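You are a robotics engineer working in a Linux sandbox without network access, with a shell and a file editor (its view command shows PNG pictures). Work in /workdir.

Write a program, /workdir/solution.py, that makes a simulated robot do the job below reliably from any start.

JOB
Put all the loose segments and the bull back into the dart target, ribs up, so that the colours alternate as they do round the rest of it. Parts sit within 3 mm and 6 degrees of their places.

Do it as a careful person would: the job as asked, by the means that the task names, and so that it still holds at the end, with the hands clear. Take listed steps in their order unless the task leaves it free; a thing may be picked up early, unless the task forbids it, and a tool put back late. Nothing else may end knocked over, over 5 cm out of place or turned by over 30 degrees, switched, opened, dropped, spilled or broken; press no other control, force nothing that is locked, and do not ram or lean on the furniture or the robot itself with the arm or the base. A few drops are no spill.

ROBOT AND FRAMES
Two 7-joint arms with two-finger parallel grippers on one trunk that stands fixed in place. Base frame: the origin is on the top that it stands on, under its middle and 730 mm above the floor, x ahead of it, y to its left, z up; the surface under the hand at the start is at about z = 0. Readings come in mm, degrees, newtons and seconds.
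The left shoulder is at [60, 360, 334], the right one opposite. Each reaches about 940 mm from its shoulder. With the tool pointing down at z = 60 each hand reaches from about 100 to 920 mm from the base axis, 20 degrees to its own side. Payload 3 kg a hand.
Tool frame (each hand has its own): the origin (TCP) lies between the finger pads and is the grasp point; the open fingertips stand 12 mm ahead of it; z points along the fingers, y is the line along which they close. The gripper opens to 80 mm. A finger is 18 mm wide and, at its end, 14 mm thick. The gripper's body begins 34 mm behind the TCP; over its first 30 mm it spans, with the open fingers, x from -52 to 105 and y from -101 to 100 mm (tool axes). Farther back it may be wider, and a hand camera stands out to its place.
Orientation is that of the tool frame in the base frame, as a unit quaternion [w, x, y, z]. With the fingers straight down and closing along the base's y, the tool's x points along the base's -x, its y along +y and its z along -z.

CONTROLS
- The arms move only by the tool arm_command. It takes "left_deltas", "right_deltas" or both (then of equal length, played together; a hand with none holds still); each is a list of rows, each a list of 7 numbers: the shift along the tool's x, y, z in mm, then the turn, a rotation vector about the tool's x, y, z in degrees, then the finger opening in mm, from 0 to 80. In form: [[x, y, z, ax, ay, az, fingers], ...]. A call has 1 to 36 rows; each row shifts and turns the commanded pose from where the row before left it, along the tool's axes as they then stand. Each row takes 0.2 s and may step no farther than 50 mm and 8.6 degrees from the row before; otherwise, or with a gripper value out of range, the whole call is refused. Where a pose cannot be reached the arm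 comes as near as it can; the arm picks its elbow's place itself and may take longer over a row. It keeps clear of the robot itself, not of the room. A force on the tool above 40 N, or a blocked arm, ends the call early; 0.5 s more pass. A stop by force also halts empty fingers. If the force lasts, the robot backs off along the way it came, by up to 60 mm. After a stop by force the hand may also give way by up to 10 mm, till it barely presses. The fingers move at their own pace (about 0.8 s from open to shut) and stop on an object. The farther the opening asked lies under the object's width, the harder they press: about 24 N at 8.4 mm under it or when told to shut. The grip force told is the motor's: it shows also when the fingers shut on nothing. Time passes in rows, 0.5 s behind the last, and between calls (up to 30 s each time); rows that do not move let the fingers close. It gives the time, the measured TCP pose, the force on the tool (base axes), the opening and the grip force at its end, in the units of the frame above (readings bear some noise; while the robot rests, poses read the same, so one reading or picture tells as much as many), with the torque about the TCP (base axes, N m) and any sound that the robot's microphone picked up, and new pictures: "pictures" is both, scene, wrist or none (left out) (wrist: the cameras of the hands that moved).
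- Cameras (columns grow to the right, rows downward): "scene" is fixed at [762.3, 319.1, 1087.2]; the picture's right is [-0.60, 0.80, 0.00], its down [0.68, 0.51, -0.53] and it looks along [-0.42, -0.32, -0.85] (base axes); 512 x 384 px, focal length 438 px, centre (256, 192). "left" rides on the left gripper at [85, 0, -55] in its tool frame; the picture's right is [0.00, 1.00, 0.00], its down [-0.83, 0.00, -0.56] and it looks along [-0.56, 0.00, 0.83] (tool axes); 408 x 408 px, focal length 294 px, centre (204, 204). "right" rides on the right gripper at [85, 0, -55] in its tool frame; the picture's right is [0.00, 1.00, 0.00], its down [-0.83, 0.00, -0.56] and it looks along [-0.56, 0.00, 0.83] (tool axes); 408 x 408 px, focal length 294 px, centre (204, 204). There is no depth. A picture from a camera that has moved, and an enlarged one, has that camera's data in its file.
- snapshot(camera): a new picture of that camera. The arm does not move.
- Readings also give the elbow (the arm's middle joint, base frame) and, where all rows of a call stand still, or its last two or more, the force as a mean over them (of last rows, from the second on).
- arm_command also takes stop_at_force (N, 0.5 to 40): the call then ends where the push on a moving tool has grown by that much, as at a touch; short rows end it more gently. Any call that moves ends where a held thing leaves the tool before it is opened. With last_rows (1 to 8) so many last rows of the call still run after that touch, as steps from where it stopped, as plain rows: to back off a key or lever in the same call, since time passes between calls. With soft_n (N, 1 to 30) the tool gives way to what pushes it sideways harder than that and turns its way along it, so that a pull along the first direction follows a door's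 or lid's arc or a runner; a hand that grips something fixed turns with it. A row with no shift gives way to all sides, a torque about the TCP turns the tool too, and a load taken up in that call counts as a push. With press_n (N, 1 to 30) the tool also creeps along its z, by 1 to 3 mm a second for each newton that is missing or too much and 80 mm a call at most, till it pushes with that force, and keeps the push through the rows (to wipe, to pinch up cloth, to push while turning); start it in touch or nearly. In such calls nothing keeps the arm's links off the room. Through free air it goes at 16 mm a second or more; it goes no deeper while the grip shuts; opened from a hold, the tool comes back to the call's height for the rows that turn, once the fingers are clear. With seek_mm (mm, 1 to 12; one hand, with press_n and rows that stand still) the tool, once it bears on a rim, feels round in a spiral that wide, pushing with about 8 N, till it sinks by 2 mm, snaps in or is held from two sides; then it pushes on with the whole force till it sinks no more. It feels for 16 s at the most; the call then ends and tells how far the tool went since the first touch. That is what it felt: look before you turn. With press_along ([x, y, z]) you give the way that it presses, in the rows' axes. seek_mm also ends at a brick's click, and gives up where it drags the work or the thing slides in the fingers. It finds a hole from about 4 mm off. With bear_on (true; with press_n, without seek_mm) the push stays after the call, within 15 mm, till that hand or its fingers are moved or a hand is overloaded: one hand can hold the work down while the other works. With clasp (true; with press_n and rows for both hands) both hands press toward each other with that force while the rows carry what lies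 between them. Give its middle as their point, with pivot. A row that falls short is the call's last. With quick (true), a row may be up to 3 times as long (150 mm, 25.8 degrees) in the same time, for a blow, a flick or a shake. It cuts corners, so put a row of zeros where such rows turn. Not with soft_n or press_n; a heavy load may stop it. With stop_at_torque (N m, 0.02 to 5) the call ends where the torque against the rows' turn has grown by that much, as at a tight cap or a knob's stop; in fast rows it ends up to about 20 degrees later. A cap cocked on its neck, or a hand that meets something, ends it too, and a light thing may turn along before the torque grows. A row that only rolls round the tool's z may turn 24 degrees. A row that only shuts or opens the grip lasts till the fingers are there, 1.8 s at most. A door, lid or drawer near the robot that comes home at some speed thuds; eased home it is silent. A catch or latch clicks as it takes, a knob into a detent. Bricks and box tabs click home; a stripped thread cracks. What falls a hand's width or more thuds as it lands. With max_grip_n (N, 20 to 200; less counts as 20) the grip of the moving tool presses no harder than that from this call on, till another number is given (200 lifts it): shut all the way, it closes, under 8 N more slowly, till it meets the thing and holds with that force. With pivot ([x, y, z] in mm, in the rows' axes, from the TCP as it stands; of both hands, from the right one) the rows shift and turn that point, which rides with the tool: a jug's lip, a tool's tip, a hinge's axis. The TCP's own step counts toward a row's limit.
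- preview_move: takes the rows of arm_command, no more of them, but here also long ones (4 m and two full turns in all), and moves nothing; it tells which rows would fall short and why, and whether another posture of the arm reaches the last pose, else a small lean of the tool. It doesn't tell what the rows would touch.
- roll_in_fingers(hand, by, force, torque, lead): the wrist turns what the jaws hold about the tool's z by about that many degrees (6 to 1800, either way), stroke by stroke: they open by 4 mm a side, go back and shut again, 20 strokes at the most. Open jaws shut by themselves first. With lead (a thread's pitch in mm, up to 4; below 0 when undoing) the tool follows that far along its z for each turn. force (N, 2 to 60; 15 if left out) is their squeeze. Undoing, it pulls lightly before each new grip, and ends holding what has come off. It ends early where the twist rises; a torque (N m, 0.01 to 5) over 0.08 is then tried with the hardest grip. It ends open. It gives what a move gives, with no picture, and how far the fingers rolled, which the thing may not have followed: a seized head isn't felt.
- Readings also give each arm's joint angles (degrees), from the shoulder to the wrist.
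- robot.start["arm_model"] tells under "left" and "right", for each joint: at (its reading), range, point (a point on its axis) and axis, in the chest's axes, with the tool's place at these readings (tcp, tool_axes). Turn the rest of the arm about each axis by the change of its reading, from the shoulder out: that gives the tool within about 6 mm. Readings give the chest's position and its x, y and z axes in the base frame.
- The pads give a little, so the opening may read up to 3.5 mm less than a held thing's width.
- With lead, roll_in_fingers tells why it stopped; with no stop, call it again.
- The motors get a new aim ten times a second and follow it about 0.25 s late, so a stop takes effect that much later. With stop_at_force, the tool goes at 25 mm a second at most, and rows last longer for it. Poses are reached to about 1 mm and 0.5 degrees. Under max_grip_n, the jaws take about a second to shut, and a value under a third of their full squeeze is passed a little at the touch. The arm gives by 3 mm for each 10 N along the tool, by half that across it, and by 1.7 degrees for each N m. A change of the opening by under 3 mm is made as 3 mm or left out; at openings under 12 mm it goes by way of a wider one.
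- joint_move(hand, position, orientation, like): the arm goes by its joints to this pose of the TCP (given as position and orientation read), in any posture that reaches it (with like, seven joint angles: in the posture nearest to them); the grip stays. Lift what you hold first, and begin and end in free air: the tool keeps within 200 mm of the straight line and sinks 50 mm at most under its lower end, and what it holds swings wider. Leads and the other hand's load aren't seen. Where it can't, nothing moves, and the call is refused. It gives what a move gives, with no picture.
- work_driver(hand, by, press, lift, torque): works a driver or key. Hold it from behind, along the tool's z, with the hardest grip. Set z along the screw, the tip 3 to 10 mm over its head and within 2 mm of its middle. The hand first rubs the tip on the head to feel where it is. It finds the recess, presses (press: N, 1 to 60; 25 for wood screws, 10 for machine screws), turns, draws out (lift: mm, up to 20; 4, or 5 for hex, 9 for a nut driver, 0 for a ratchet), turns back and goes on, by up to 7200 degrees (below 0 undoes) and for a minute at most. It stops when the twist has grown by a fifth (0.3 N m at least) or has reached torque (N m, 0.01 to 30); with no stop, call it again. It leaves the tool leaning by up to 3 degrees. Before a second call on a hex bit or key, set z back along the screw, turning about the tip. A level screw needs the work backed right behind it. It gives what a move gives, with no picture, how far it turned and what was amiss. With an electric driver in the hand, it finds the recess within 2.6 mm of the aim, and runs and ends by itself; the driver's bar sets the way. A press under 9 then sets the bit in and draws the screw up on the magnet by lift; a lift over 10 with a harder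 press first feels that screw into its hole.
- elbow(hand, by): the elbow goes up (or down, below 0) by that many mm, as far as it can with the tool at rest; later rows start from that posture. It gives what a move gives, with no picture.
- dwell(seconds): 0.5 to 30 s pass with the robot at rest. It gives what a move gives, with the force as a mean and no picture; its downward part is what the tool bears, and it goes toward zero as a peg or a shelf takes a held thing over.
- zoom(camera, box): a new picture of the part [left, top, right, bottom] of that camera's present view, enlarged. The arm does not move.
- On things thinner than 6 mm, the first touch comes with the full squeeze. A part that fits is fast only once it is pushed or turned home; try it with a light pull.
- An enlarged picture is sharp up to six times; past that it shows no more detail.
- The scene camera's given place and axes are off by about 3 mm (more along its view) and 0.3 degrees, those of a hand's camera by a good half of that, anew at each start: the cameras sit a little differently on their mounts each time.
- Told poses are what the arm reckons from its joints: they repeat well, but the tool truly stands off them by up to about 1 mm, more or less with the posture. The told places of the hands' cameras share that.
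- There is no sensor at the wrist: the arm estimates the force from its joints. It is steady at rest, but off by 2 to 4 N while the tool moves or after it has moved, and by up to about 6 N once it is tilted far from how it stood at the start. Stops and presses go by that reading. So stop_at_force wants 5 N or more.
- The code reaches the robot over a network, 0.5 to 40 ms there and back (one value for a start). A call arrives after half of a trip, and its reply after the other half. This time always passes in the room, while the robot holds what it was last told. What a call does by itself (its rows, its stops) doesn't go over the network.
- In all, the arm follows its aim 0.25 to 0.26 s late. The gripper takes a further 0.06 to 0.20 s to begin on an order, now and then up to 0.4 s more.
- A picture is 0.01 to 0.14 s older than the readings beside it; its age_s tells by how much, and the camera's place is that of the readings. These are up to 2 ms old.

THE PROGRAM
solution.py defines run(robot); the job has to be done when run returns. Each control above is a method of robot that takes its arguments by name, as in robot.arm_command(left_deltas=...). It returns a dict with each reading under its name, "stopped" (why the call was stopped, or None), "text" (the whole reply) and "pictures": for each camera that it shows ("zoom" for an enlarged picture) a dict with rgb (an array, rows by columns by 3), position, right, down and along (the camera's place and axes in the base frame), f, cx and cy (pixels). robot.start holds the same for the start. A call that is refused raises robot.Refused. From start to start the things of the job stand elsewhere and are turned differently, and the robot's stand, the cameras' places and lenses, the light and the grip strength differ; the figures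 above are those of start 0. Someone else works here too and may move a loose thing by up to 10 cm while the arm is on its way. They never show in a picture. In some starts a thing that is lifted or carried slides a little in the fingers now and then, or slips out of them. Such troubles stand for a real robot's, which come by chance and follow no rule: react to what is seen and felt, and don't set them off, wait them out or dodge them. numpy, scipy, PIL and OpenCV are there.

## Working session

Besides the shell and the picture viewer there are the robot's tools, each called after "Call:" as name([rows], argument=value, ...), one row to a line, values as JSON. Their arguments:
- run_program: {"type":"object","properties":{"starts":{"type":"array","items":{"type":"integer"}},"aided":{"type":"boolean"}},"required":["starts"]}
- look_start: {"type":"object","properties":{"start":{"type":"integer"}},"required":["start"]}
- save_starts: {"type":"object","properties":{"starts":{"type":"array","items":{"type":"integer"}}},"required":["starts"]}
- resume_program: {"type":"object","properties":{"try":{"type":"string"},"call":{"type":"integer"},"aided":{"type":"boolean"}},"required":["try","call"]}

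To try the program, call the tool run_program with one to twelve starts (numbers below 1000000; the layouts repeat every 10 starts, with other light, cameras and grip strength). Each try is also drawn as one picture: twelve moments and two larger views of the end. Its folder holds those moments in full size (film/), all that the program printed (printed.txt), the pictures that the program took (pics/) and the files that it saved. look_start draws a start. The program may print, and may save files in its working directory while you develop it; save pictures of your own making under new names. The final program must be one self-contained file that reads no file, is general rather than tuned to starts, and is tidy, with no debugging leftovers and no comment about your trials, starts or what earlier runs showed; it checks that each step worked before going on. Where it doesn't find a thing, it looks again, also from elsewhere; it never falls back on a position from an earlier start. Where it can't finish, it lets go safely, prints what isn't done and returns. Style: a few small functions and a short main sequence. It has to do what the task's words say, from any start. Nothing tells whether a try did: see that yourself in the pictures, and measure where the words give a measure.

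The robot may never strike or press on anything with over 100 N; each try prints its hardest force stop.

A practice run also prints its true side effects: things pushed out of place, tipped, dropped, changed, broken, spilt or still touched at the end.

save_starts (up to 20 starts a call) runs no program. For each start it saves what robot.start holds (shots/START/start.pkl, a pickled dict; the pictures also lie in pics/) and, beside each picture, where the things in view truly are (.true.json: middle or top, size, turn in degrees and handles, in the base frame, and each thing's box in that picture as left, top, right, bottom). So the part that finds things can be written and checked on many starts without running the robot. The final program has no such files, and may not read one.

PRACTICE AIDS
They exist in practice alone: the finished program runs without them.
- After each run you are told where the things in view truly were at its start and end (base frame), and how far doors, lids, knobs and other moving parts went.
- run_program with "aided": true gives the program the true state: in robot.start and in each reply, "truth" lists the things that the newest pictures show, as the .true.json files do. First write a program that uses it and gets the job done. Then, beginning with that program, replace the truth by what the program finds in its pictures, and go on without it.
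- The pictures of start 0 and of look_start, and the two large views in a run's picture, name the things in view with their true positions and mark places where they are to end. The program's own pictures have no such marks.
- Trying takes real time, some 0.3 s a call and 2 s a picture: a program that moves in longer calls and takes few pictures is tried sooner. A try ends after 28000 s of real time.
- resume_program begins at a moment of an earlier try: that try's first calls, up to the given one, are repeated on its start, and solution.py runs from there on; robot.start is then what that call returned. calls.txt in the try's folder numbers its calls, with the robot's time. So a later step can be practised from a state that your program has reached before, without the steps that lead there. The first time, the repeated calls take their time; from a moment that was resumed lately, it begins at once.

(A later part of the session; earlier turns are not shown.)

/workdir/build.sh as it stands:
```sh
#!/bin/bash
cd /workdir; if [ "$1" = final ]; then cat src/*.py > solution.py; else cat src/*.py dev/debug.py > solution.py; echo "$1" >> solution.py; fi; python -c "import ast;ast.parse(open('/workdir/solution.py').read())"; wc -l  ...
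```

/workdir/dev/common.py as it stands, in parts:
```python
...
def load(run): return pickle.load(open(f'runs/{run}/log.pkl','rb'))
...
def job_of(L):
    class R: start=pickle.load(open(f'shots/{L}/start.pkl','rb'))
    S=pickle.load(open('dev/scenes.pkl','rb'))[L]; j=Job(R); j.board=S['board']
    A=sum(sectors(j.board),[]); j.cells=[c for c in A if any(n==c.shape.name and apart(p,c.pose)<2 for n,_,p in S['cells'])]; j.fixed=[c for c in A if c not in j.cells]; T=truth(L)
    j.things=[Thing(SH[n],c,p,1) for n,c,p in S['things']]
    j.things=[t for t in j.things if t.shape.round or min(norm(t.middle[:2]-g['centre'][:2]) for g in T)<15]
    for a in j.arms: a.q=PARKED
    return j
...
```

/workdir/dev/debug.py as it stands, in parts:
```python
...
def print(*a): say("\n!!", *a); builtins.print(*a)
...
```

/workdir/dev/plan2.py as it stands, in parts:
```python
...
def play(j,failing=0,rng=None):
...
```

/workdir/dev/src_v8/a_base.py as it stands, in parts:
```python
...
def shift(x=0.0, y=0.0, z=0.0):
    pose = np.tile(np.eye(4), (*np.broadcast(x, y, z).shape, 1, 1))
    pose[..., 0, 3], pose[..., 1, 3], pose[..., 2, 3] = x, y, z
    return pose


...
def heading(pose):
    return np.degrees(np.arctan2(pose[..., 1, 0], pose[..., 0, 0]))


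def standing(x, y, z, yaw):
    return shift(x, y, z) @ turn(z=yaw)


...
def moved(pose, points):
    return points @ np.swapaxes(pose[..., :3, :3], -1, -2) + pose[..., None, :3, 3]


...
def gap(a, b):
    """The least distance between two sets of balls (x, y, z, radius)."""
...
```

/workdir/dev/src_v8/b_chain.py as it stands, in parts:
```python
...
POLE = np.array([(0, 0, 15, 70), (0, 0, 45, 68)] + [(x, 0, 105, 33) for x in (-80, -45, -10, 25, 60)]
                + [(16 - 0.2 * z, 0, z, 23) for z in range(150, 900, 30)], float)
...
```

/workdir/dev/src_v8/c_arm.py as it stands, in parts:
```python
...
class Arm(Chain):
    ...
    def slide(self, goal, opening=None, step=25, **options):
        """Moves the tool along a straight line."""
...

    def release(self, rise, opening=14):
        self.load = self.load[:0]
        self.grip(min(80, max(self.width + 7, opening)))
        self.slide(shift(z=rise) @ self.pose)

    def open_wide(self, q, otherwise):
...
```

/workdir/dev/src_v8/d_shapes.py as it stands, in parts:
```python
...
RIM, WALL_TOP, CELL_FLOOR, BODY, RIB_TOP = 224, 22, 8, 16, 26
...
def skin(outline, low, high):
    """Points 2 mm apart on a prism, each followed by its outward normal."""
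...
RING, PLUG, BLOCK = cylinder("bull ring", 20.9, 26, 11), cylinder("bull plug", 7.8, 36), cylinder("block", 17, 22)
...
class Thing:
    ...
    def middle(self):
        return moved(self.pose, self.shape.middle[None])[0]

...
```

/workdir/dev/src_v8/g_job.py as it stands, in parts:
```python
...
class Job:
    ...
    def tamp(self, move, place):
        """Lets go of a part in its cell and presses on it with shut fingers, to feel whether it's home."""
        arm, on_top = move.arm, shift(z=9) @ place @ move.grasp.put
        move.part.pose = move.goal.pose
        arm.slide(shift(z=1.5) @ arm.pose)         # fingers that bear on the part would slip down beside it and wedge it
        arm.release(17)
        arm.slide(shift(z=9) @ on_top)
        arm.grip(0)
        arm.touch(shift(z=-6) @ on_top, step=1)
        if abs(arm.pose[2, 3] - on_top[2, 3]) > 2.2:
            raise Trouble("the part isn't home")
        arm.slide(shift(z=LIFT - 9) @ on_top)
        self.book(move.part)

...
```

View /workdir/pics/a.png

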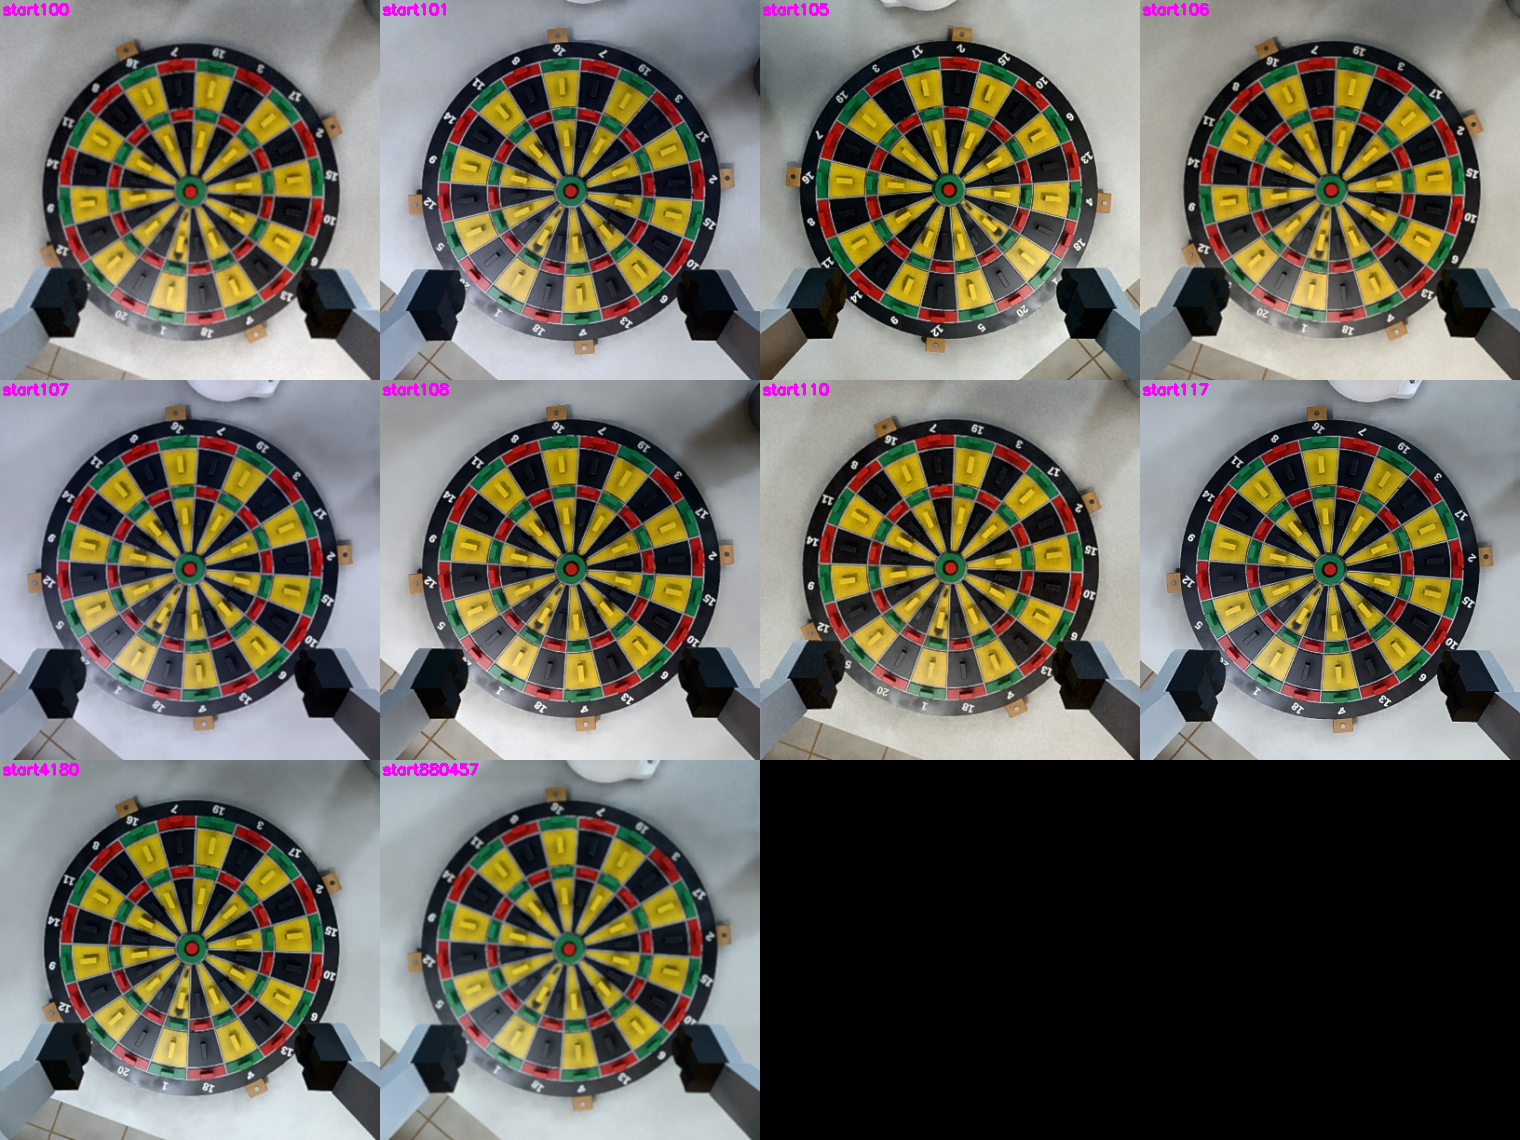

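```bash
cd /workdir && awk '$1>=478 && $1<=493' runs/038_start108/calls_dev.txt | cut -c1-330; grep -l "passed its limit" runs/03[0-9]_*/calls_dev.txt runs/02[5-9]_*/calls_dev.txt 2>/dev/null | while read f; do echo $f; grep -B2 "passed its limit\|force on the tool" $f | cut -c1-300 | head -6; done
```

```text
478 755.0 r arm_command {} goal [ 100.4  231.7   65.3 -131.    84.8   40.9] miss [0.1 0.5 0.4] 0.2 q [ 42.2  43.4  45.3 131.   27.6 -14.1 -71.2] F [-0.7, 0.8, -1.7] w 65.8 
479 758.6 r arm_command {'stop_at_force': 5} goal [ 100.4  231.7   17.3 -131.    84.8   40.9] miss [ 0.1  0.9 -0.4] 0.2 q [ 43.7  52.   42.9 127.7  24.  -18.3 -72.6] F [0.1, 1.4, -0.9] w 65.8 
480 760.3 r arm_command {} goal [ 100.4  231.7   17.3 -131.    84.8   40.9] miss [ 0.1  1.  -0.3] 0.2 q [ 43.7  52.   42.9 127.7  24.  -18.3 -72.6] F [0.3, 1.0, -0.7] w 51.8 
481 761.0 r arm_command {} goal [ 100.4  231.7   17.3 -131.    84.8   40.9] miss [ 0.1  1.  -0.3] 0.2 q [ 43.7  52.   42.9 127.7  24.  -18.3 -72.6] F [0.3, 1.0, -0.6] w 51.8 
482 761.9 r arm_command {} goal [ 100.4  231.7   65.3 -131.    84.8   40.9] miss [-0.2  0.2 -0. ] 0.2 q [ 42.4  43.3  44.9 131.2  26.1 -14.1 -69.7] F [-0.6, 2.4, -1.7] w 51.8 
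483 763.0 r joint_move {} goal [ 174.8  255.4   65.6 -119.8   96.7   37.3] miss [0.2 0.2 0.5] 0.4 q [ 43.8  43.4  38.9 124.8  29.1 -13.  -65.2] F [-0.3, 1.3, 0.4] w 51.8 
484 764.2 r joint_move {} goal [ 254.3  268.9   65.6 -108.5  106.9   33.7] miss [-0.2  0.6 -0.2] 0.2 q [ 47.1  43.7  30.8 118.   32.5 -11.2 -60.1] F [-1.1, 2.8, -2.0] w 51.8 
485 765.5 r joint_move {} goal [336.  273.2  65.6 -97.  115.7  29.9] miss [-0.3 -0.3  0.3] 0.2 q [ 49.3  44.5  19.5 113.4  13.2  -9.4 -34.3] F [-0.9, 2.0, -2.5] w 51.8 
486 766.5 r joint_move {} goal [417.2 269.7  65.7 -85.5 123.   26.3] miss [ 0.3  0.2 -0.6] 0.1 q [ 50.3  47.2  11.7 105.8   7.2  -5.9 -21.3] F [-0.9, 0.7, -0.9] w 51.8 
487 767.5 r joint_move {} goal [495.4 260.3  65.7 -74.2 129.1  22.7] miss [ 0.4 -0.  -0.1] 0.4 q [ 50.2  50.8   5.7  97.4   3.7  -2.1 -11.3] F [-2.6, 1.3, -0.5] w 51.8 
488 771.7 r arm_command {'stop_at_force': 5} goal [495.4 260.3  14.7 -74.2 129.1  22.7] miss [0.2 0.5 2.4] 0.5 q [ 51.   57.6   5.   93.5   3.6  -5.3 -10.9] F [-1.3, 1.4, 0.9] w 51.8 stopped in row 17 (right hand): the force on the tool changed by as mu
489 772.4 r arm_command {'stop_at_force': 5} goal [495.4 260.3  14.7 -74.2 129.1  22.7] miss [0.1 0.3 2.7] 0.4 q [ 50.4  57.4   5.6  93.4   3.3  -4.3 -11.4] F [-1.1, 2.0, 3.5] w 51.8 
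490 773.3 r arm_command {} goal [495.4 260.3  14.7 -74.2 129.1  22.7] miss [-0.7 -0.8  0.6] 0.7 q [ 50.3  57.5   5.6  93.5   3.2  -4.1 -11.4] F [-0.9, 0.8, 0.2] w 64.7 stopped in row 1 (right hand): the force on the tool passed its limit 
491 774.2 r arm_command {} goal [494.7 259.5  63.3 -74.9 129.4  22.5] miss [ 0.3 -0.2 -1. ] 0.1 q [ 50.2  50.9   5.6  97.3   3.3  -1.3 -10.9] F [0.0, 2.3, -0.8] w 64.7 
492 775.1 r arm_command {} goal [494.7 259.5  63.3 -74.9 129.4  22.5] miss [ 0.1 -0.2  0.4] 0.1 q [ 50.2  50.8   5.6  97.4   3.3  -1.3 -10.9] F [0.1, 1.9, -0.7] w 79.8 
runs/030_start56/calls_dev.txt
57 85.6 r arm_command {} goal [ 250.6 -165.8   57.7  102.9 -120.6   23.8] miss [-0.2 -0.5  0.7] 0.2 q [ 37.1   5.8  12.1 162.2 -24.3  37.5  -8.8] F [-0.4, 0.3, -1.8] w 29.9 
58 86.7 r arm_command {} goal [ 250.6 -165.8   57.7  102.9 -120.6   23.8] miss [-0.2 -0.5  0.6] 0.2 q [ 37.1   5.8  12.1 162.2 -24.3  37.5  -8.8] F [-0.4, 0.4, -1.7] w 0.0 
59 88.4 r arm_command {'stop_at_force': 5} goal [ 250.6 -165.8   42.7  102.9 -120.6   23.8] miss [ 0.  -0.8  6.5] 0.2 q [ 37.1   7.9  11.5 161.7 -26.2  36.   -7.2] F [0.4, 0.9, 1.0] w 0.0 stopped in row 6 (right hand): the force on the tool changed by as muc
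60 89.3 r arm_command {'stop_at_force': 5} goal [ 250.6 -165.8   42.7  102.9 -120.6   23.8] miss [ 0.  -0.8  6.5] 0.2 q [ 37.    8.   11.5 161.7 -26.2  36.   -7.2] F [-0.7, 0.1, 0.7] w 0.0 stopped in row 2 (right hand): the force on the tool changed by as muc
--
76 112.4 r joint_move {} goal [ 265.6 -120.3   87.4  142.5   87.1  -26.4] miss [-0.4 -0.4  0.3] 0.2 q [  47.3    2.7    3.4  157.5   -7.    40.3 -186.1] F [1.6, -0.3, -1.2] w 23.0 
runs/031_start51/calls_dev.txt
58 89.0 r arm_command {} goal [ 200.8 -115.5   57.7  102.9 -120.6   23.7] miss [ 0.6 -1.3  0.2] 0.3 q [ 39.9   7.7  21.3 159.4 -17.3  39.5  -3.2] F [-1.9, 1.3, -2.3] w 30.4 
59 90.1 r arm_command {} goal [ 200.8 -115.5   57.7  102.9 -120.6   23.7] miss [ 0.5 -1.3  0.2] 0.3 q [ 39.9   7.7  21.3 159.5 -17.6  39.5  -3.4] F [-2.3, 1.2, -2.0] w 0.0 
60 91.8 r arm_command {'stop_at_force': 5} goal [ 200.8 -115.5   42.7  102.9 -120.6   23.7] miss [ 0.8 -0.8  6.1] 0.3 q [ 40.1   9.9  20.6 158.9 -19.6  38.2  -1.8] F [-1.9, 0.2, -0.9] w 0.0 stopped in row 6 (right hand): the force on the tool changed by as muc
61 92.7 r arm_command {'stop_at_force': 5} goal [ 200.8 -115.5   42.7  102.9 -120.6   23.7] miss [ 0.8 -0.5  6.1] 0.3 q [ 40.1   9.9  20.6 158.9 -19.6  38.2  -1.8] F [-2.5, 0.0, -0.2] w 0.0 stopped in row 2 (right hand): the force on the tool changed by as muc
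--
84 129.0 r arm_command {} goal [215.6 -70.2  57.4 142.3  87.3 -26.4] miss [0.6 1.  1.2] 0.3 q [  56.9   10.4    4.6  153.8   -2.1   36.9 -179.3] F [-1.9, -0.8, -3.0] w 30.4 
runs/032_start67/calls_dev.txt
58 82.2 r arm_command {} goal [ 200.5 -165.9   57.7  102.9 -120.6   23.8] miss [-0.3 -1.   1.1] 0.2 q [ 57.4   2.4   0.1 167.4 -17.6  35.5  -6.8] F [-1.0, 0.6, 0.2] w 30.1 
59 83.1 r arm_command {} goal [ 200.5 -165.9   57.7  102.9 -120.6   23.8] miss [-0.3 -1.   1.1] 0.2 q [ 57.4   2.4   0.1 167.4 -17.6  35.5  -6.8] F [-1.0, 0.8, 0.0] w 0.0 
60 86.0 r arm_command {'stop_at_force': 5} goal [ 200.5 -165.9   42.7  102.9 -120.6   23.8] miss [-0.8 -1.2  5.9] 0.2 q [ 57.3   4.9  -0.1 167.  -18.7  33.5  -5.8] F [-0.2, 0.7, 1.4] w 0.0 stopped in row 12 (right hand): the force on the tool changed by as mu
61 87.0 r arm_command {'stop_at_force': 5} goal [ 200.5 -165.9   42.7  102.9 -120.6   23.8] miss [-0.8 -1.2  5.9] 0.2 q [ 57.3   4.9   0.  167.  -18.7  33.5  -5.8] F [-0.4, 0.4, 1.8] w 0.0 stopped in row 3 (right hand): the force on the tool changed by as muc
--
78 111.7 r joint_move {} goal [ 215.1 -120.7   87.7   81.9 -133.7   18.9] miss [-0.3  0.3 -0.4] 0.2 q [ 44.6   1.7  13.3 159.1  -3.8  45.   -1.6] F [0.5, -0.7, 0.3] w 23.2 
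runs/035_start880457/calls_dev.txt
51 70.1 r joint_move {} goal [ 199.7 -164.4   87.7  102.8 -120.7   23.7] miss [-0.1  0.   0.1] 0.0 q [ 60.4  -4.7  -1.6 167.9 -14.6  42.1  -9. ] F [1.4, 0.3, 0.0] w 23.0 
53 71.1 r arm_command {} goal [ 201.1 -165.1   68.8  103.4 -120.7   22.6] miss [-1.3 -0.3 -0.6] 0.2 q [ 59.6  -0.3  -1.9 168.  -15.8  36.8  -8.8] F [1.0, 0.0, 1.2] w 23.0 
54 78.2 r arm_command {'stop_at_force': 5} goal [ 201.1 -165.1   38.8  103.4 -120.7   22.6] miss [-0.7 -0.4  0.7] 0.3 q [ 59.1   7.2  -2.3 166.7 -18.8  30.8  -6.2] F [-0.2, -1.0, 1.9] w 23.0 stopped in row 31 (right hand): the force on the tool changed by as mu
55 79.6 r arm_command {'stop_at_force': 5} goal [ 201.1 -165.1   38.8  103.4 -120.7   22.6] miss [ 0.4 -0.2  0.9] 0.4 q [ 59.    7.3  -2.2 166.3 -18.2  31.3  -6.6] F [0.6, -1.9, 2.3] w 23.0 stopped in row 2 (right hand): the force on the tool changed by as muc
--
59 82.8 r arm_command {} goal [ 200.8 -165.3   57.7  103.  -120.5   23.8] miss [-0.2 -0.1 -1.2] 0.5 q [ 58.9   2.9  -1.5 167.2 -16.9  34.9  -7.5] F [0.1, -0.4, 1.3] w 30.1 
runs/038_start108/calls_dev.txt
56 83.1 r arm_command {} goal [ 250.6  -66.1   56.7  110.2 -129.    12.6] miss [ 0.  -0.7  1.8] 0.2 q [ 60.1   9.6  -2.5 156.3 -10.4  26.3 -13.4] F [0.7, 1.4, -0.6] w 30.2 
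57 84.4 r arm_command {} goal [ 250.6  -66.1   56.7  110.2 -129.    12.6] miss [ 0.  -0.7  1.8] 0.2 q [ 60.1   9.6  -2.5 156.3 -10.4  26.3 -13.4] F [0.7, 1.4, -0.5] w 0.0 
58 87.9 r arm_command {'stop_at_force': 5} goal [ 250.6  -66.1   41.7  110.2 -129.    12.6] miss [ 0.3 -0.6  5.8] 0.2 q [ 60.1  11.9  -2.6 155.9 -10.9  24.5 -12.9] F [-0.1, 0.7, -0.4] w 0.0 stopped in row 15 (right hand): the force on the tool changed by as mu
59 89.1 r arm_command {'stop_at_force': 5} goal [ 250.6  -66.1   41.7  110.2 -129.    12.6] miss [ 0.3 -0.5  5.7] 0.2 q [ 60.1  11.9  -2.5 155.8 -10.9  24.5 -12.9] F [-0.3, 0.9, -0.4] w 0.0 stopped in row 3 (right hand): the force on the tool changed by as muc
--
64 96.6 r joint_move {} goal [ 366.1 -544.5   78.7   13.5 -166.5    1.5] miss [ 0.1 -0.2 -0.1] 0.2 q [-25.    6.1  -4.8 156.4 -16.5  28.5 -23.8] F [-0.9, 2.4, -2.1] w 79.8 
runs/026_start30/calls_dev.txt
60 89.0 r arm_command {} goal [ 250.5 -165.6   57.7  103.  -120.5   23.8] miss [-0.3  0.7  0.4] 0.3 q [ 33.4   5.9  15.6 162.2 -25.1  37.1  -8.5] F [0.3, -0.6, 0.8] w 29.9 
61 90.1 r arm_command {} goal [ 250.5 -165.6   57.7  103.  -120.5   23.8] miss [-0.3  0.7  0.4] 0.2 q [ 33.5   6.1  15.7 161.9 -25.1  37.8  -8.4] F [0.5, 0.7, 0.2] w 0.0 
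62 91.6 r arm_command {'stop_at_force': 5} goal [ 250.5 -165.6   42.7  103.  -120.5   23.8] miss [-0.2  0.3  6.3] 0.2 q [ 33.5   8.2  15.  161.4 -27.2  36.5  -6.8] F [1.3, 0.5, 1.9] w 0.0 stopped in row 5 (right hand): the force on the tool changed by as muc
63 92.5 r arm_command {'stop_at_force': 5} goal [ 250.5 -165.6   42.7  103.  -120.5   23.8] miss [-0.3  0.4  6.3] 0.2 q [ 33.5   8.2  15.1 161.4 -27.2  36.5  -6.8] F [1.4, 0.5, 4.9] w 0.0 stopped in row 2 (right hand): the force on the tool changed by as muc
--
84 122.1 r arm_command {} goal [ 265.2 -121.3   56.7   88.  -143.8   10. ] miss [-0.   0.2  1.4] 0.2 q [ 32.5   6.7  15.6 161.8 -11.8  25.   -3.4] F [0.2, 0.4, 1.0] w 30.2 
runs/026_start39/calls_dev.txt
62 91.6 r arm_command {} goal [ 251.  -166.4   57.7  -12.2 -153.6   -2.8] miss [-0.3  0.   0.1] 0.2 q [ 41.9   4.7  -1.8 164.3  36.3  34.2  14.7] F [2.0, 0.0, 0.2] w 14.0 
63 92.5 r arm_command {} goal [ 251.  -166.4   57.7  -12.2 -153.6   -2.8] miss [-0.2  0.  -0. ] 0.2 q [ 41.9   4.7  -1.8 164.2  36.3  34.1  14.7] F [2.1, 0.0, 0.2] w 0.0 
64 94.0 r arm_command {'stop_at_force': 5} goal [ 251.  -166.4   42.7  -12.2 -153.6   -2.8] miss [-0.2 -0.2  6.2] 0.2 q [ 41.9   6.9  -1.3 163.7  38.1  32.8  13.1] F [1.1, 0.1, 1.1] w 0.0 stopped in row 5 (right hand): the force on the tool changed by as muc
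65 95.0 r arm_command {'stop_at_force': 5} goal [ 251.  -166.4   42.7  -12.2 -153.6   -2.8] miss [-0.2 -0.3  6.2] 0.2 q [ 41.8   6.9  -1.3 163.7  38.1  32.8  13.1] F [1.1, 0.0, -0.1] w 0.0 stopped in row 2 (right hand): the force on the tool changed by as muc
--
80 118.1 r joint_move {} goal [ 265.2 -119.7   87.7   81.9 -133.7   18.9] miss [-0.3 -0.5 -0.2] 0.1 q [ 52.5   5.3  -1.  153.8  -6.8  46.7  -5.7] F [1.1, -0.4, 0.9] w 23.1 
runs/027_start34/calls_dev.txt
53 79.4 r joint_move {} goal [ 249.8 -165.9   87.7  102.9 -120.6   23.7] miss [-0.  0. -0.] 0.2 q [ 33.2  -1.2  17.7 163.4 -18.4  42.2 -13.7] F [0.4, 1.5, 0.9] w 22.6 
55 80.4 r arm_command {} goal [ 251.4 -165.    73.9  103.6 -121.3   22.4] miss [ 0.4 -0.3 -0.5] 0.2 q [ 32.5   1.9  17.  163.3 -21.2  38.6 -11.8] F [-1.2, 0.8, 0.9] w 22.6 
56 87.3 r arm_command {'stop_at_force': 5} goal [ 251.4 -165.    43.9  103.6 -121.3   22.4] miss [-0.1 -0.3  0.4] 0.3 q [ 32.5   8.9  15.  161.9 -28.4  34.1  -6. ] F [-1.1, -1.1, 2.0] w 22.6 stopped in row 31 (right hand): the force on the tool changed by as mu
--
60 90.9 r arm_command {} goal [ 251.  -166.1   57.7  102.7 -120.7   23.7] miss [ 1.  -0.5  0.2] 0.5 q [ 32.3   6.1  16.4 162.  -25.3  37.6  -8.8] F [-2.1, -0.4, 0.6] w 29.6 
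61 92.0 r arm_command {} goal [ 251.  -166.1   57.7  102.7 -120.7   23.7] miss [ 0.9 -0.4  0.2] 0.3 q [ 32.3   6.1  16.4 161.9 -25.1  37.6  -8.6] F [-1.2, -0.3, 0.7] w 0.0 
```

```bash
cd /workdir && python - <<'E'
p='src/c_arm.py'; s=open(p).read()
s=s.replace('''    def release(self, rise, opening=14):
        self.load = self.load[:0]
''','''    def release(self, rise, opening=14):
        """Eases off, lets go and rises. Fingers that still bore on the part would slip down beside it."""
        self.load = self.load[:0]
        self.slide(shift(z=1.5) @ self.pose)
''')
open(p,'w').write(s)
p='src/g_job.py'; s=open(p).read()
old='''        arm.slide(shift(z=1.5) @ arm.pose)         # fingers that bear on the part would slip down beside it and wedge it
'''
assert old in s
s=s.replace(old,'')
open(p,'w').write(s)
E
cat dev/common.py; echo ------; cat dev/tight.py; echo -----; cat dev/plan.py | head -50
```

```text
import pickle,json,glob,time,sys,os
exec(''.join(open(f).read() for f in sorted(glob.glob('src/*.py'))))
np.set_printoptions(precision=2,suppress=True,linewidth=200)
def truth(L):
    out={}
    for s in (L%10,L%10+10):
        for f in glob.glob(f'shots/{s}/pics/*.true.json'):
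            for t in json.load(open(f))['things']: out[tuple(np.round(np.array(t['centre'][:2])/8))]=t
    return list(out.values())
def draw(view,items,scale=1):
    im=cv2.resize(np.clip(view.rgb*(150/max(60,np.percentile(view.rgb,85))),0,255).astype(np.uint8),None,fx=scale,fy=scale,interpolation=cv2.INTER_CUBIC)
    for pts,col in items:
        for u in view.project(pts[view.lookup(view.free,pts)>0]): cv2.circle(im,tuple(np.round((u+.5)*scale-.5).astype(int).tolist()),0 if scale<2 else 1,col,-1)
    return im
def sheet(ims,n,name='pics/a.png'):
    ims=list(ims)
    while len(ims)%n: ims.append(ims[0]*0)
    cv2.imwrite(name,np.vstack([np.hstack(ims[i:i+n]) for i in range(0,len(ims),n)])[...,::-1])
def load(run): return pickle.load(open(f'runs/{run}/log.pkl','rb'))
def view_of(e):
    v=View(e['picture'])
    if 'camera' in e: v.place(e['camera'])
    if 'tool' in e: v.hide_fingers(e['tool'],e['width'])
    return v
SH={s.name:s for s in (NARROW,SHORT,WIDE,LONG,RING,PLUG,BLOCK)}
def job_of(L):
    class R: start=pickle.load(open(f'shots/{L}/start.pkl','rb'))
    S=pickle.load(open('dev/scenes.pkl','rb'))[L]; j=Job(R); j.board=S['board']
    A=sum(sectors(j.board),[]); j.cells=[c for c in A if any(n==c.shape.name and apart(p,c.pose)<2 for n,_,p in S['cells'])]; j.fixed=[c for c in A if c not in j.cells]; T=truth(L)
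    j.things=[Thing(SH[n],c,p,1) for n,c,p in S['things']]
    j.things=[t for t in j.things if t.shape.round or min(norm(t.middle[:2]-g['centre'][:2]) for g in T)<15]
    for a in j.arms: a.q=PARKED
    return j
def case(I):
    views=[view_of(e) for e in I['entries']]
    known=[Thing(SH[n],c,p) for k in ('fixed','filled','things') for n,c,p in I['known'][k]]
    return views,known,SH[I['shape']]
def crop(v,im,point,half=60,size=270,pts=None):
    s=v.f/v.depth(point); c=v.project(point); k=size/(2*half*s)
    M=np.array([[k,0,size/2-k*c[0]],[0,k,size/2-k*c[1]]]); o=cv2.warpAffine(im,M,(size,size),flags=cv2.INTER_CUBIC)
    if pts is not None:
        for u in v.project(pts)@M[:,:2].T+M[:,2]: cv2.circle(o,tuple(np.round(u).astype(int).tolist()),0,(255,0,255),-1)
    return o
def bright(v): return np.uint8(255*np.clip(v.rgb/max(60,np.percentile(v.rgb,95)),0,1)**.6)
------
exec(open('dev/common.py').read())
def terms(a,q,other):
    upper, fore, wrist, hand = a.balls(q)
    far = np.concatenate([wrist, hand], 1); outer = np.concatenate([fore, far], 1); whole = np.concatenate([upper, outer], 1)
    return np.array([gap(whole, other)-41, gap(outer, a.foot)-41, gap(whole, POLE)-9, gap(far, upper)-41, gap(hand[:, :-4], fore)-10,(fore[..., 2] - fore[..., 3]).min(1) - 60, (wrist[..., 2] - wrist[..., 3]).min(1) - 60, np.minimum(q-a.limits[0],a.limits[1]-q).min(1)-5.5]).T
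for L,xy in ((5,(184,390)),(5,(119,10)),(5,(-23,-216)),(6,(176,-341)),(8,(177,-281)),(1,(20,108))):
    j=job_of(L); p=min(j.things,key=lambda t:norm(t.pose[:2,3]-xy)); R=Relief(j.board,[t for t in j.things if t.shape is BLOCK]+[p],p)
    G=[Grasp(p.shape,y,l,b) for y in range(0,360,15) for l in (0,10,20,30,40,50,56,-13,-26) for b in (0,.25)]
    G=[g for g in G if R.admits(p.pose,g)]; T=p.pose@[g.tool for g in G]; print(L,p,round(heading(p.pose)),len(G),'   other foot pole upper fore forez wristz slack')
    for a in j.arms:
        o=a.other.body(PARKED); best=[]
        for sw in (-90,-60,-30,0,30,60,90):
            q,ok=a.inverse(T,a.guesses(T,sw)); t=terms(a,q,o)
            best+=[(t[i].min(),G[i].yaw,G[i].lean,G[i].back,sw,t[i],q[i]) for i in np.flatnonzero(ok)]
        best.sort(key=lambda b:-b[0]); seen=set()
        for b in best:
            if b[1:3] not in seen and len(seen)<4: seen.add(b[1:3]); print('  ',a.name,b[1:5],b[5].round(),b[6].round())
-----
exec(open('dev/common.py').read())
def desc(m):
    t=m.part.pose@m.grasp.take; u=m.goal.pose@m.grasp.put; ln=lambda t:round(np.degrees(np.arcsin(t[2,0])))
    return f'{m.part} {m.arm.name[0]} y{heading(t)-heading(m.part.pose):.0f} l{ln(t)}>{ln(u)} r{np.degrees(np.arcsin(t[2,1])):.0f} z{t[2,3]:.0f} w{m.grasp.width:.0f}/{m.grasp.opening:.0f} c{m.grasp.cost:.0f}/{m.cost:.0f}'
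for L in map(int,sys.argv[1:]):
    j=job_of(L); t0=time.time(); out=[]
    for _ in range(60):
        m=j.next_move()
        if not m: break
        relay=apart(m.goal.pose,j.board)>RIM
        if m.cost>11: out.append(desc(m)+'R'*int(relay))
        j.spots.append(m.part.middle[:2])
        if relay: m.part.pose=m.goal.pose
        else: j.things.remove(m.part); c=[c for c in j.cells if c.like(m.part) and apart(c.pose,m.goal.pose)<1][0]; j.cells.remove(c); j.filled.append(c)
    print(L,'moves',_,'%.0fs'%(time.time()-t0),'LEFT',[f'{t} {heading(t.pose):.0f}' for t in j.things if t.shape is not BLOCK],'\n    ',out,flush=True)
```

```bash
cd /workdir && cat src/d_shapes.py
```

```text
# ---------------------------------------------------------------- the board and its parts

SECTOR = 18
RIM, WALL_TOP, CELL_FLOOR, BODY, RIB_TOP = 224, 22, 8, 16, 26
ROUND_WALLS = ((9.5, 1.05), (23.1, 1.6), (106, 1), (124, 1), (179, 1), (197, 1))     # radius, half the thickness


def arc(radius, first, last, count):
    angles = np.radians(np.linspace(first, last, count))
    return radius * np.c_[np.cos(angles), np.sin(angles)]


def box(x, y):
    return np.array([(x, -y), (x, y), (-x, y), (-x, -y)], float) / 2


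def at_height(outline, z):
    return np.c_[outline, np.full(len(outline), z)]


def subdivided(outline, step=2.0):
    return np.vstack([np.linspace(a, b, int(norm(b - a) / step) + 1, endpoint=False)
                      for a, b in zip(outline, np.roll(outline, -1, 0))])


def skin(outline, low, high):
    """Points 2 mm apart on a prism, each followed by its outward normal."""
    ahead, grid = np.roll(outline, -1, 0), np.mgrid[-59:60:2, -29:30:2].reshape(2, -1).T
    outward = np.cross(at_height(unit(ahead - outline), 0), [0, 0, 1])
    cap = grid[[cv2.pointPolygonTest(np.float32(outline), point, False) > 0 for point in grid.tolist()]]
    return np.vstack([np.c_[at_height((outline + ahead) / 2, z), outward] for z in range(low + 1, high, 2)]
                     + [np.c_[at_height(cap, z), at_height(0 * cap, side)] for z, side in ((low, -1), (high, 1))])


def creases(outline, low, high):
    """Short pieces of a prism's edges: each one's middle, its run, and the normals of the two faces that meet there."""
    runs = at_height(np.roll(outline, -1, 0) - outline, 0)
    sides, up = np.cross(unit(runs), [0, 0, 1]), np.tile([0, 0, 1.0], (len(outline), 1))
    before = np.roll(sides, 1, 0)
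    return np.vstack([np.c_[at_height(outline, z) + runs / 2, runs, sides, way * up]
                      for z, way in ((0, -1), (high, 1)) if z >= low]
                     + [np.c_[at_height(outline, z), 2 * up, sides, before][angle(sides, before) > 35]
                        for z in range(low + 1, high, 2)])


class Shape:
    """A kind of part, made of upright prisms. Its origin lies under the middle of the rib, and x points outward."""

    def __init__(self, name, prisms, seat=0.0, grips=(), bore=0):
        self.name, self.seat, self.round = name, seat, not seat
        self.grips = grips or range(0, 360, 45)    # the tool's yaws at which the fingers fit between the ribs
        self.prisms = [(subdivided(outline), low, high) for outline, low, high in prisms]
        self.corners = [np.vstack([at_height(outline, low), at_height(outline, high)]) for outline, low, high in prisms]
        self.handle, self.height = prisms[-1][0], prisms[-1][2]
        points, self.creases = (np.random.default_rng(0).permutation(np.vstack([pieces(*prism) for prism in self.prisms]))
                                for pieces in (skin, creases))
        joint = (points[:, 2] == BODY) & (abs(points[:, :2]) < self.handle.max(0)).all(1)
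        self.skin, self.normals = np.hsplit(points[~joint & (norm(points[:, :2], axis=1) > bore)], 2)
        self.middle = (self.skin.min(0) + self.skin.max(0)) / 2

    def span(self, yaw):
        """How wide the rib is in this direction."""
        return np.ptp(self.handle @ arc(1, yaw, yaw, 1)[0])

    def edges(self, view, pose):
        """Points on the edges that the camera sees, the directions of these, and which points lie on the outline."""
        eye, found = moved(inv(pose), view.eye[None])[0], []
        for index, (outline, low, high) in enumerate(self.prisms):
            along = at_height(unit(np.roll(outline, -1, 0) - outline), 0)
            middles = (outline + np.roll(outline, -1, 0)) / 2
            facing = np.cross(eye - at_height(middles, 0), along)[:, 2] > 0
            sets = [(at_height(middles, z)[facing | seen], along[facing | seen], (facing != seen)[facing | seen])
                    for z, seen in ((low, eye[2] < low), (high, eye[2] > high))[index:]]
            limb = facing != np.roll(facing, 1)
            upright = limb | facing & ((along * np.roll(along, 1, 0)).sum(1) < 0.8)
            sets += [(at_height(outline[upright], z), np.tile([0, 0, 1.0], (upright.sum(), 1)), limb[upright])
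                     for z in np.arange(low + 2, high - 1, 2)]
            points, directions, outer = (np.concatenate(column) for column in zip(*sets))
            covered = np.zeros(len(points), bool)
            if len(self.prisms) > 1:
                covered = view.within(moved(pose, points), moved(pose, self.corners[1 - index]))
            hidden = covered & ((eye[2] > BODY) == (index == 0))
            found.append((points[~hidden], directions[~hidden], (outer & ~covered)[~hidden]))
        return [np.concatenate(column) for column in zip(*found)]


def segment(name, inner, outer, seat, rib, grips):
    outside, inside = (SECTOR / 2 - np.degrees(np.arcsin(1.55 / radius)) for radius in (outer, inner))
    body = np.vstack([arc(outer, -outside, outside, 7), arc(inner, inside, -inside, 5)]) - [seat, 0]
    return Shape(name, [(body, 0, BODY), (box(*rib), BODY, RIB_TOP)], seat, grips)


def cylinder(name, radius, height, bore=0):
    return Shape(name, [(arc(radius, 0, 345, 24), 0, height)], bore=bore)


NARROW = segment("narrow segment", 25.3, 104.5, 76.5, (24, 8), (90, 270))
SHORT = segment("short ring segment", 107.5, 122.5, 115, (8, 20), (90, 270))
WIDE = segment("wide segment", 125.5, 177.5, 151.5, (24, 8), (0, 90, 180, 270))
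LONG = segment("long ring segment", 180.5, 195.5, 188, (8, 20), (0, 90, 180, 270))
RING, PLUG, BLOCK = cylinder("bull ring", 20.9, 26, 11), cylinder("bull plug", 7.8, 36), cylinder("block", 17, 22)
SHAPES = {"yellow": (NARROW, WIDE), "black": (NARROW, WIDE), "green": (SHORT, LONG, RING), "red": (SHORT, LONG, PLUG)}


def wall_edges():
    """Points on both edges of the walls' tops, and directions that have the wall on their left."""
    points, directions = [], []
    for side in (1, -1):
        for radius, half in ROUND_WALLS:
            outward = at_height(arc(1, -5.5, 5.5, 1 + int(radius / 28)), 0)
            points.append(outward * (radius + side * half))
            directions.append(side * np.cross([0, 0, 1], outward))
        radii = np.r_[34:102:7, 112, 118, 130:176:7, 185, 191]
        points.append(moved(turn(z=SECTOR / 2), np.c_[radii, np.full(len(radii), -side), 0 * radii]))
        directions.append(np.tile(side * turn(z=SECTOR / 2)[:3, 0], (len(radii), 1)))
    turns = turn(z=np.arange(0, 360, SECTOR))
    return (moved(turns, np.vstack(points)).reshape(-1, 3) + [0, 0, WALL_TOP],
            moved(turns, np.vstack(directions)).reshape(-1, 3))


def pad_edges():
    """The like for the dark pads of the wide open fingers, in the tool's frame."""
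    ends = np.array([[(-8.8, 41, -5.5), (-8.8, 47.8, -5.5)], [(-7.8, 48.8, -5.5), (7.8, 48.8, -5.5)],
                     [(8.8, 49.7, -4.5), (8.8, 49.7, 8.3)], [(8.8, 48.7, 9.3), (8.8, 41, 9.3)]])
    points = np.linspace(ends[:, 0], ends[:, 1], 8).reshape(-1, 3)
    directions = np.tile(unit(ends[:, 1] - ends[:, 0]), (8, 1))
    return np.vstack([points * [1, -1, 1], points]), np.vstack([directions * [1, -1, 1], -directions]), np.ones(64, bool)


def wall_tops():
    """The corners of short pieces of the walls' tops."""
    pieces = [np.vstack([arc(radius - half, first, first + 6, 2), arc(radius + half, first, first + 6, 2)])
              for radius, half in ROUND_WALLS for first in (-9, -3, 3)]
    spoke = moved(turn(z=SECTOR / 2), at_height(box(174, 2) + [110, 0], WALL_TOP))
    corners = np.vstack([at_height(np.vstack(pieces), WALL_TOP), spoke])
    return moved(turn(z=np.arange(0, 360, SECTOR)), corners).reshape(-1, 4, 3)


WALLS, WALL_TOPS, PADS = wall_edges(), wall_tops(), pad_edges()
DISC = np.vstack([at_height(arc(RIM, 0, 355, 72), z) for z in (0, WALL_TOP)])


@dataclass(eq=False)
class Thing:
    """A part or a block where it was last seen, or a cell and the part that belongs in it."""
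    shape: Shape
    colour: str
    pose: np.ndarray
    score: float = 0.0                             # how clearly it was seen
    put_off: int = 0
    tries: int = 0
    relayed: bool = False                          # whether it was just set down to be taken anew
    failed: list = field(default_factory=list)     # the tool's axes in the grasps that didn't work

    def __str__(self):
        return f"{self.colour} {self.shape.name} at {self.pose[0, 3]:.0f}, {self.pose[1, 3]:.0f}"

    @property
    def middle(self):
        return moved(self.pose, self.shape.middle[None])[0]

    @property
    def stands(self):
        """Whether it's upright on the table."""
        return self.pose[2, 2] > 0.999 and self.pose[2, 3] < 1

    def like(self, other):
        return self.shape is other.shape and self.colour == other.colour


class Relief:
    """How high the board and the things stand over each square mm of the table, with a margin round them."""

    def __init__(self, board, things, margin):
        heights, self.margin = np.zeros((ROOM[1] - ROOM[0])[::-1], np.uint8), margin
        floor = at_height(arc(ROUND_WALLS[-1][0], 0, 355, 72), CELL_FLOOR)
        for face in [DISC[72:], floor, *WALL_TOPS]:
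            cv2.fillConvexPoly(heights, np.int32(16 * (moved(board, face)[:, :2] - ROOM[0])), face[0, 2], shift=4)
        points = np.vstack([moved(thing.pose, thing.shape.skin) for thing in things])
        np.maximum.at(heights, self.index(points), points[:, 2].clip(0).round().astype(np.uint8))
        heights = cv2.morphologyEx(heights, cv2.MORPH_CLOSE, np.ones((3, 3)))
        self.heights = cv2.dilate(heights, cv2.getStructuringElement(cv2.MORPH_ELLIPSE, (2 * margin + 1,) * 2))

    @staticmethod
    def index(points):
        return tuple(np.clip(points[..., k] - ROOM[0, k] + 0.5, 0, ROOM[1, k] - ROOM[0, k] - 1).astype(int) for k in (1, 0))

    def room(self, poses, points):
        """At each pose the height of each point over what stands there."""
        points = moved(poses, points)
        return points[..., 2] - self.heights[self.index(points)]

    def admits(self, tools, opening):
        return ((self.room(tools, UNDERSIDE) > self.margin - 1).all(-1)
                & (self.room(tools, finger_points(opening)) > 0.5).all(-1))
```

```bash
cd /workdir && cat > dev/shuffle.py <<'E'
src=open('dev/plan2.py').read().split("if __name__")[0]; exec(src)
def shuffled(L,seed):
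    j=job_of(L); rng=np.random.default_rng(seed); parts=[t for t in j.things if t.shape is not BLOCK]; done=[t for t in j.things if t.shape is BLOCK]
    places=rng.permutation([t.middle[:2] for t in parts]); solid=np.vstack([a.foot[a.foot[:,2]<30] for a in j.arms]+[POLE[:1]])
    for t,pl in zip(parts,places):
        for k in range(3000):
            xy=pl+rng.normal(0,10+k/10,2); t.pose=standing(*xy,0,rng.uniform(0,360))@shift(*-t.shape.middle[:2])
            pts=moved(t.pose,t.shape.skin[:200])
            if norm(pts[:,:2]-j.board[:2,3],axis=1).min()<RIM+12: continue
            if min(norm(pts[:,:2]-a.shoulder[:2],axis=1).min() for a in j.arms)<106: continue
            if gap(np.c_[pts,0*pts[:,0]],solid)<14 or pts[:,0].min()<-55: continue
            if any(gap(np.c_[pts,0*pts[:,0]],np.c_[moved(o.pose,o.shape.skin[:200]),np.zeros(200)])<22 for o in done): continue
            break
        done.append(t)
    return j
if __name__=='__main__':
  for seed in map(int,sys.argv[1:]):
    j=shuffled(seed%10,seed); t0=time.time(); parts=list(j.things); n,out=play(j)
    print(seed,'moves',n,'maxtries',max(t.tries for t in parts),'%.0fs'%(time.time()-t0),'LEFT',[f'{t} {heading(t.pose):.0f}' for t in j.things if t.shape is not BLOCK],*[o for o in out if 'NOWAY' in o],sep=' | ',flush=True)
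E
(OMP_NUM_THREADS=1 python dev/shuffle.py $(seq 0 19) > /tmp/sh_a.txt 2>&1 & OMP_NUM_THREADS=1 python dev/shuffle.py $(seq 20 39) > /tmp/sh_b.txt 2>&1; wait); cut -c1-260 /tmp/sh_a.txt /tmp/sh_b.txt
```

```text
Still running in the background as job /tmp/bash_jobs.1000/f519b255e285 (pid 11006).
```

```bash
cd /workdir && cut -c1-260 /tmp/sh_a.txt /tmp/sh_b.txt
```

```text
0 | moves | 22 | maxtries | 2 | 31s | LEFT | []
1 | moves | 25 | maxtries | 2 | 49s | LEFT | []
2 | moves | 22 | maxtries | 2 | 23s | LEFT | []
3 | moves | 22 | maxtries | 2 | 29s | LEFT | []
4 | moves | 24 | maxtries | 2 | 46s | LEFT | []
5 | moves | 24 | maxtries | 2 | 68s | LEFT | []
6 | moves | 22 | maxtries | 2 | 53s | LEFT | []
7 | moves | 25 | maxtries | 2 | 90s | LEFT | []
8 | moves | 21 | maxtries | 2 | 47s | LEFT | []
9 | moves | 21 | maxtries | 2 | 23s | LEFT | []
10 | moves | 20 | maxtries | 2 | 34s | LEFT | []
11 | moves | 23 | maxtries | 2 | 75s | LEFT | []
12 | moves | 23 | maxtries | 2 | 49s | LEFT | []
13 | moves | 24 | maxtries | 2 | 67s | LEFT | []
14 | moves | 21 | maxtries | 2 | 34s | LEFT | []
15 | moves | 25 | maxtries | 2 | 116s | LEFT | []
16 | moves | 23 | maxtries | 2 | 67s | LEFT | []
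17 | moves | 26 | maxtries | 2 | 91s | LEFT | []
18 | moves | 23 | maxtries | 2 | 71s | LEFT | []
19 | moves | 22 | maxtries | 2 | 55s | LEFT | []
20 | moves | 22 | maxtries | 2 | 40s | LEFT | []
21 | moves | 25 | maxtries | 2 | 55s | LEFT | []
22 | moves | 22 | maxtries | 2 | 28s | LEFT | []
23 | moves | 22 | maxtries | 2 | 37s | LEFT | []
24 | moves | 24 | maxtries | 2 | 45s | LEFT | []
25 | moves | 26 | maxtries | 2 | 108s | LEFT | []
26 | moves | 21 | maxtries | 2 | 64s | LEFT | []
27 | moves | 25 | maxtries | 2 | 97s | LEFT | []
28 | moves | 24 | maxtries | 2 | 85s | LEFT | []
29 | moves | 21 | maxtries | 2 | 22s | LEFT | []
30 | moves | 22 | maxtries | 2 | 51s | LEFT | []
31 | moves | 26 | maxtries | 2 | 138s | LEFT | []
32 | moves | 22 | maxtries | 2 | 48s | LEFT | []
33 | moves | 22 | maxtries | 2 | 40s | LEFT | []
34 | moves | 22 | maxtries | 2 | 53s | LEFT | []
35 | moves | 25 | maxtries | 2 | 95s | LEFT | []
36 | moves | 21 | maxtries | 2 | 41s | LEFT | []
37 | moves | 25 | maxtries | 2 | 76s | LEFT | []
```

```bash
cd /workdir && sleep 100; tail -qn2 /tmp/sh_a.txt /tmp/sh_b.txt | cut -c1-200; rm -rf dev/src_v9 && cp -r src dev/src_v9 && ./build.sh final && cp solution.py dev/final_v9.py && md5sum solution.py && python -m pyflakes solution.py 2>&1 | head; grep -n "open(\|pickle\|truth\|dev only" solution.py; awk 'length>126' solution.py | wc -l
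```

```text
18 | moves | 23 | maxtries | 2 | 71s | LEFT | []
19 | moves | 22 | maxtries | 2 | 55s | LEFT | []
38 | moves | 22 | maxtries | 2 | 89s | LEFT | []
39 | moves | 21 | maxtries | 2 | 35s | LEFT | []
1432 solution.py
93b624472968ca95814356c3a02ac61c  solution.py
python3.13: No module named pyflakes
0
```

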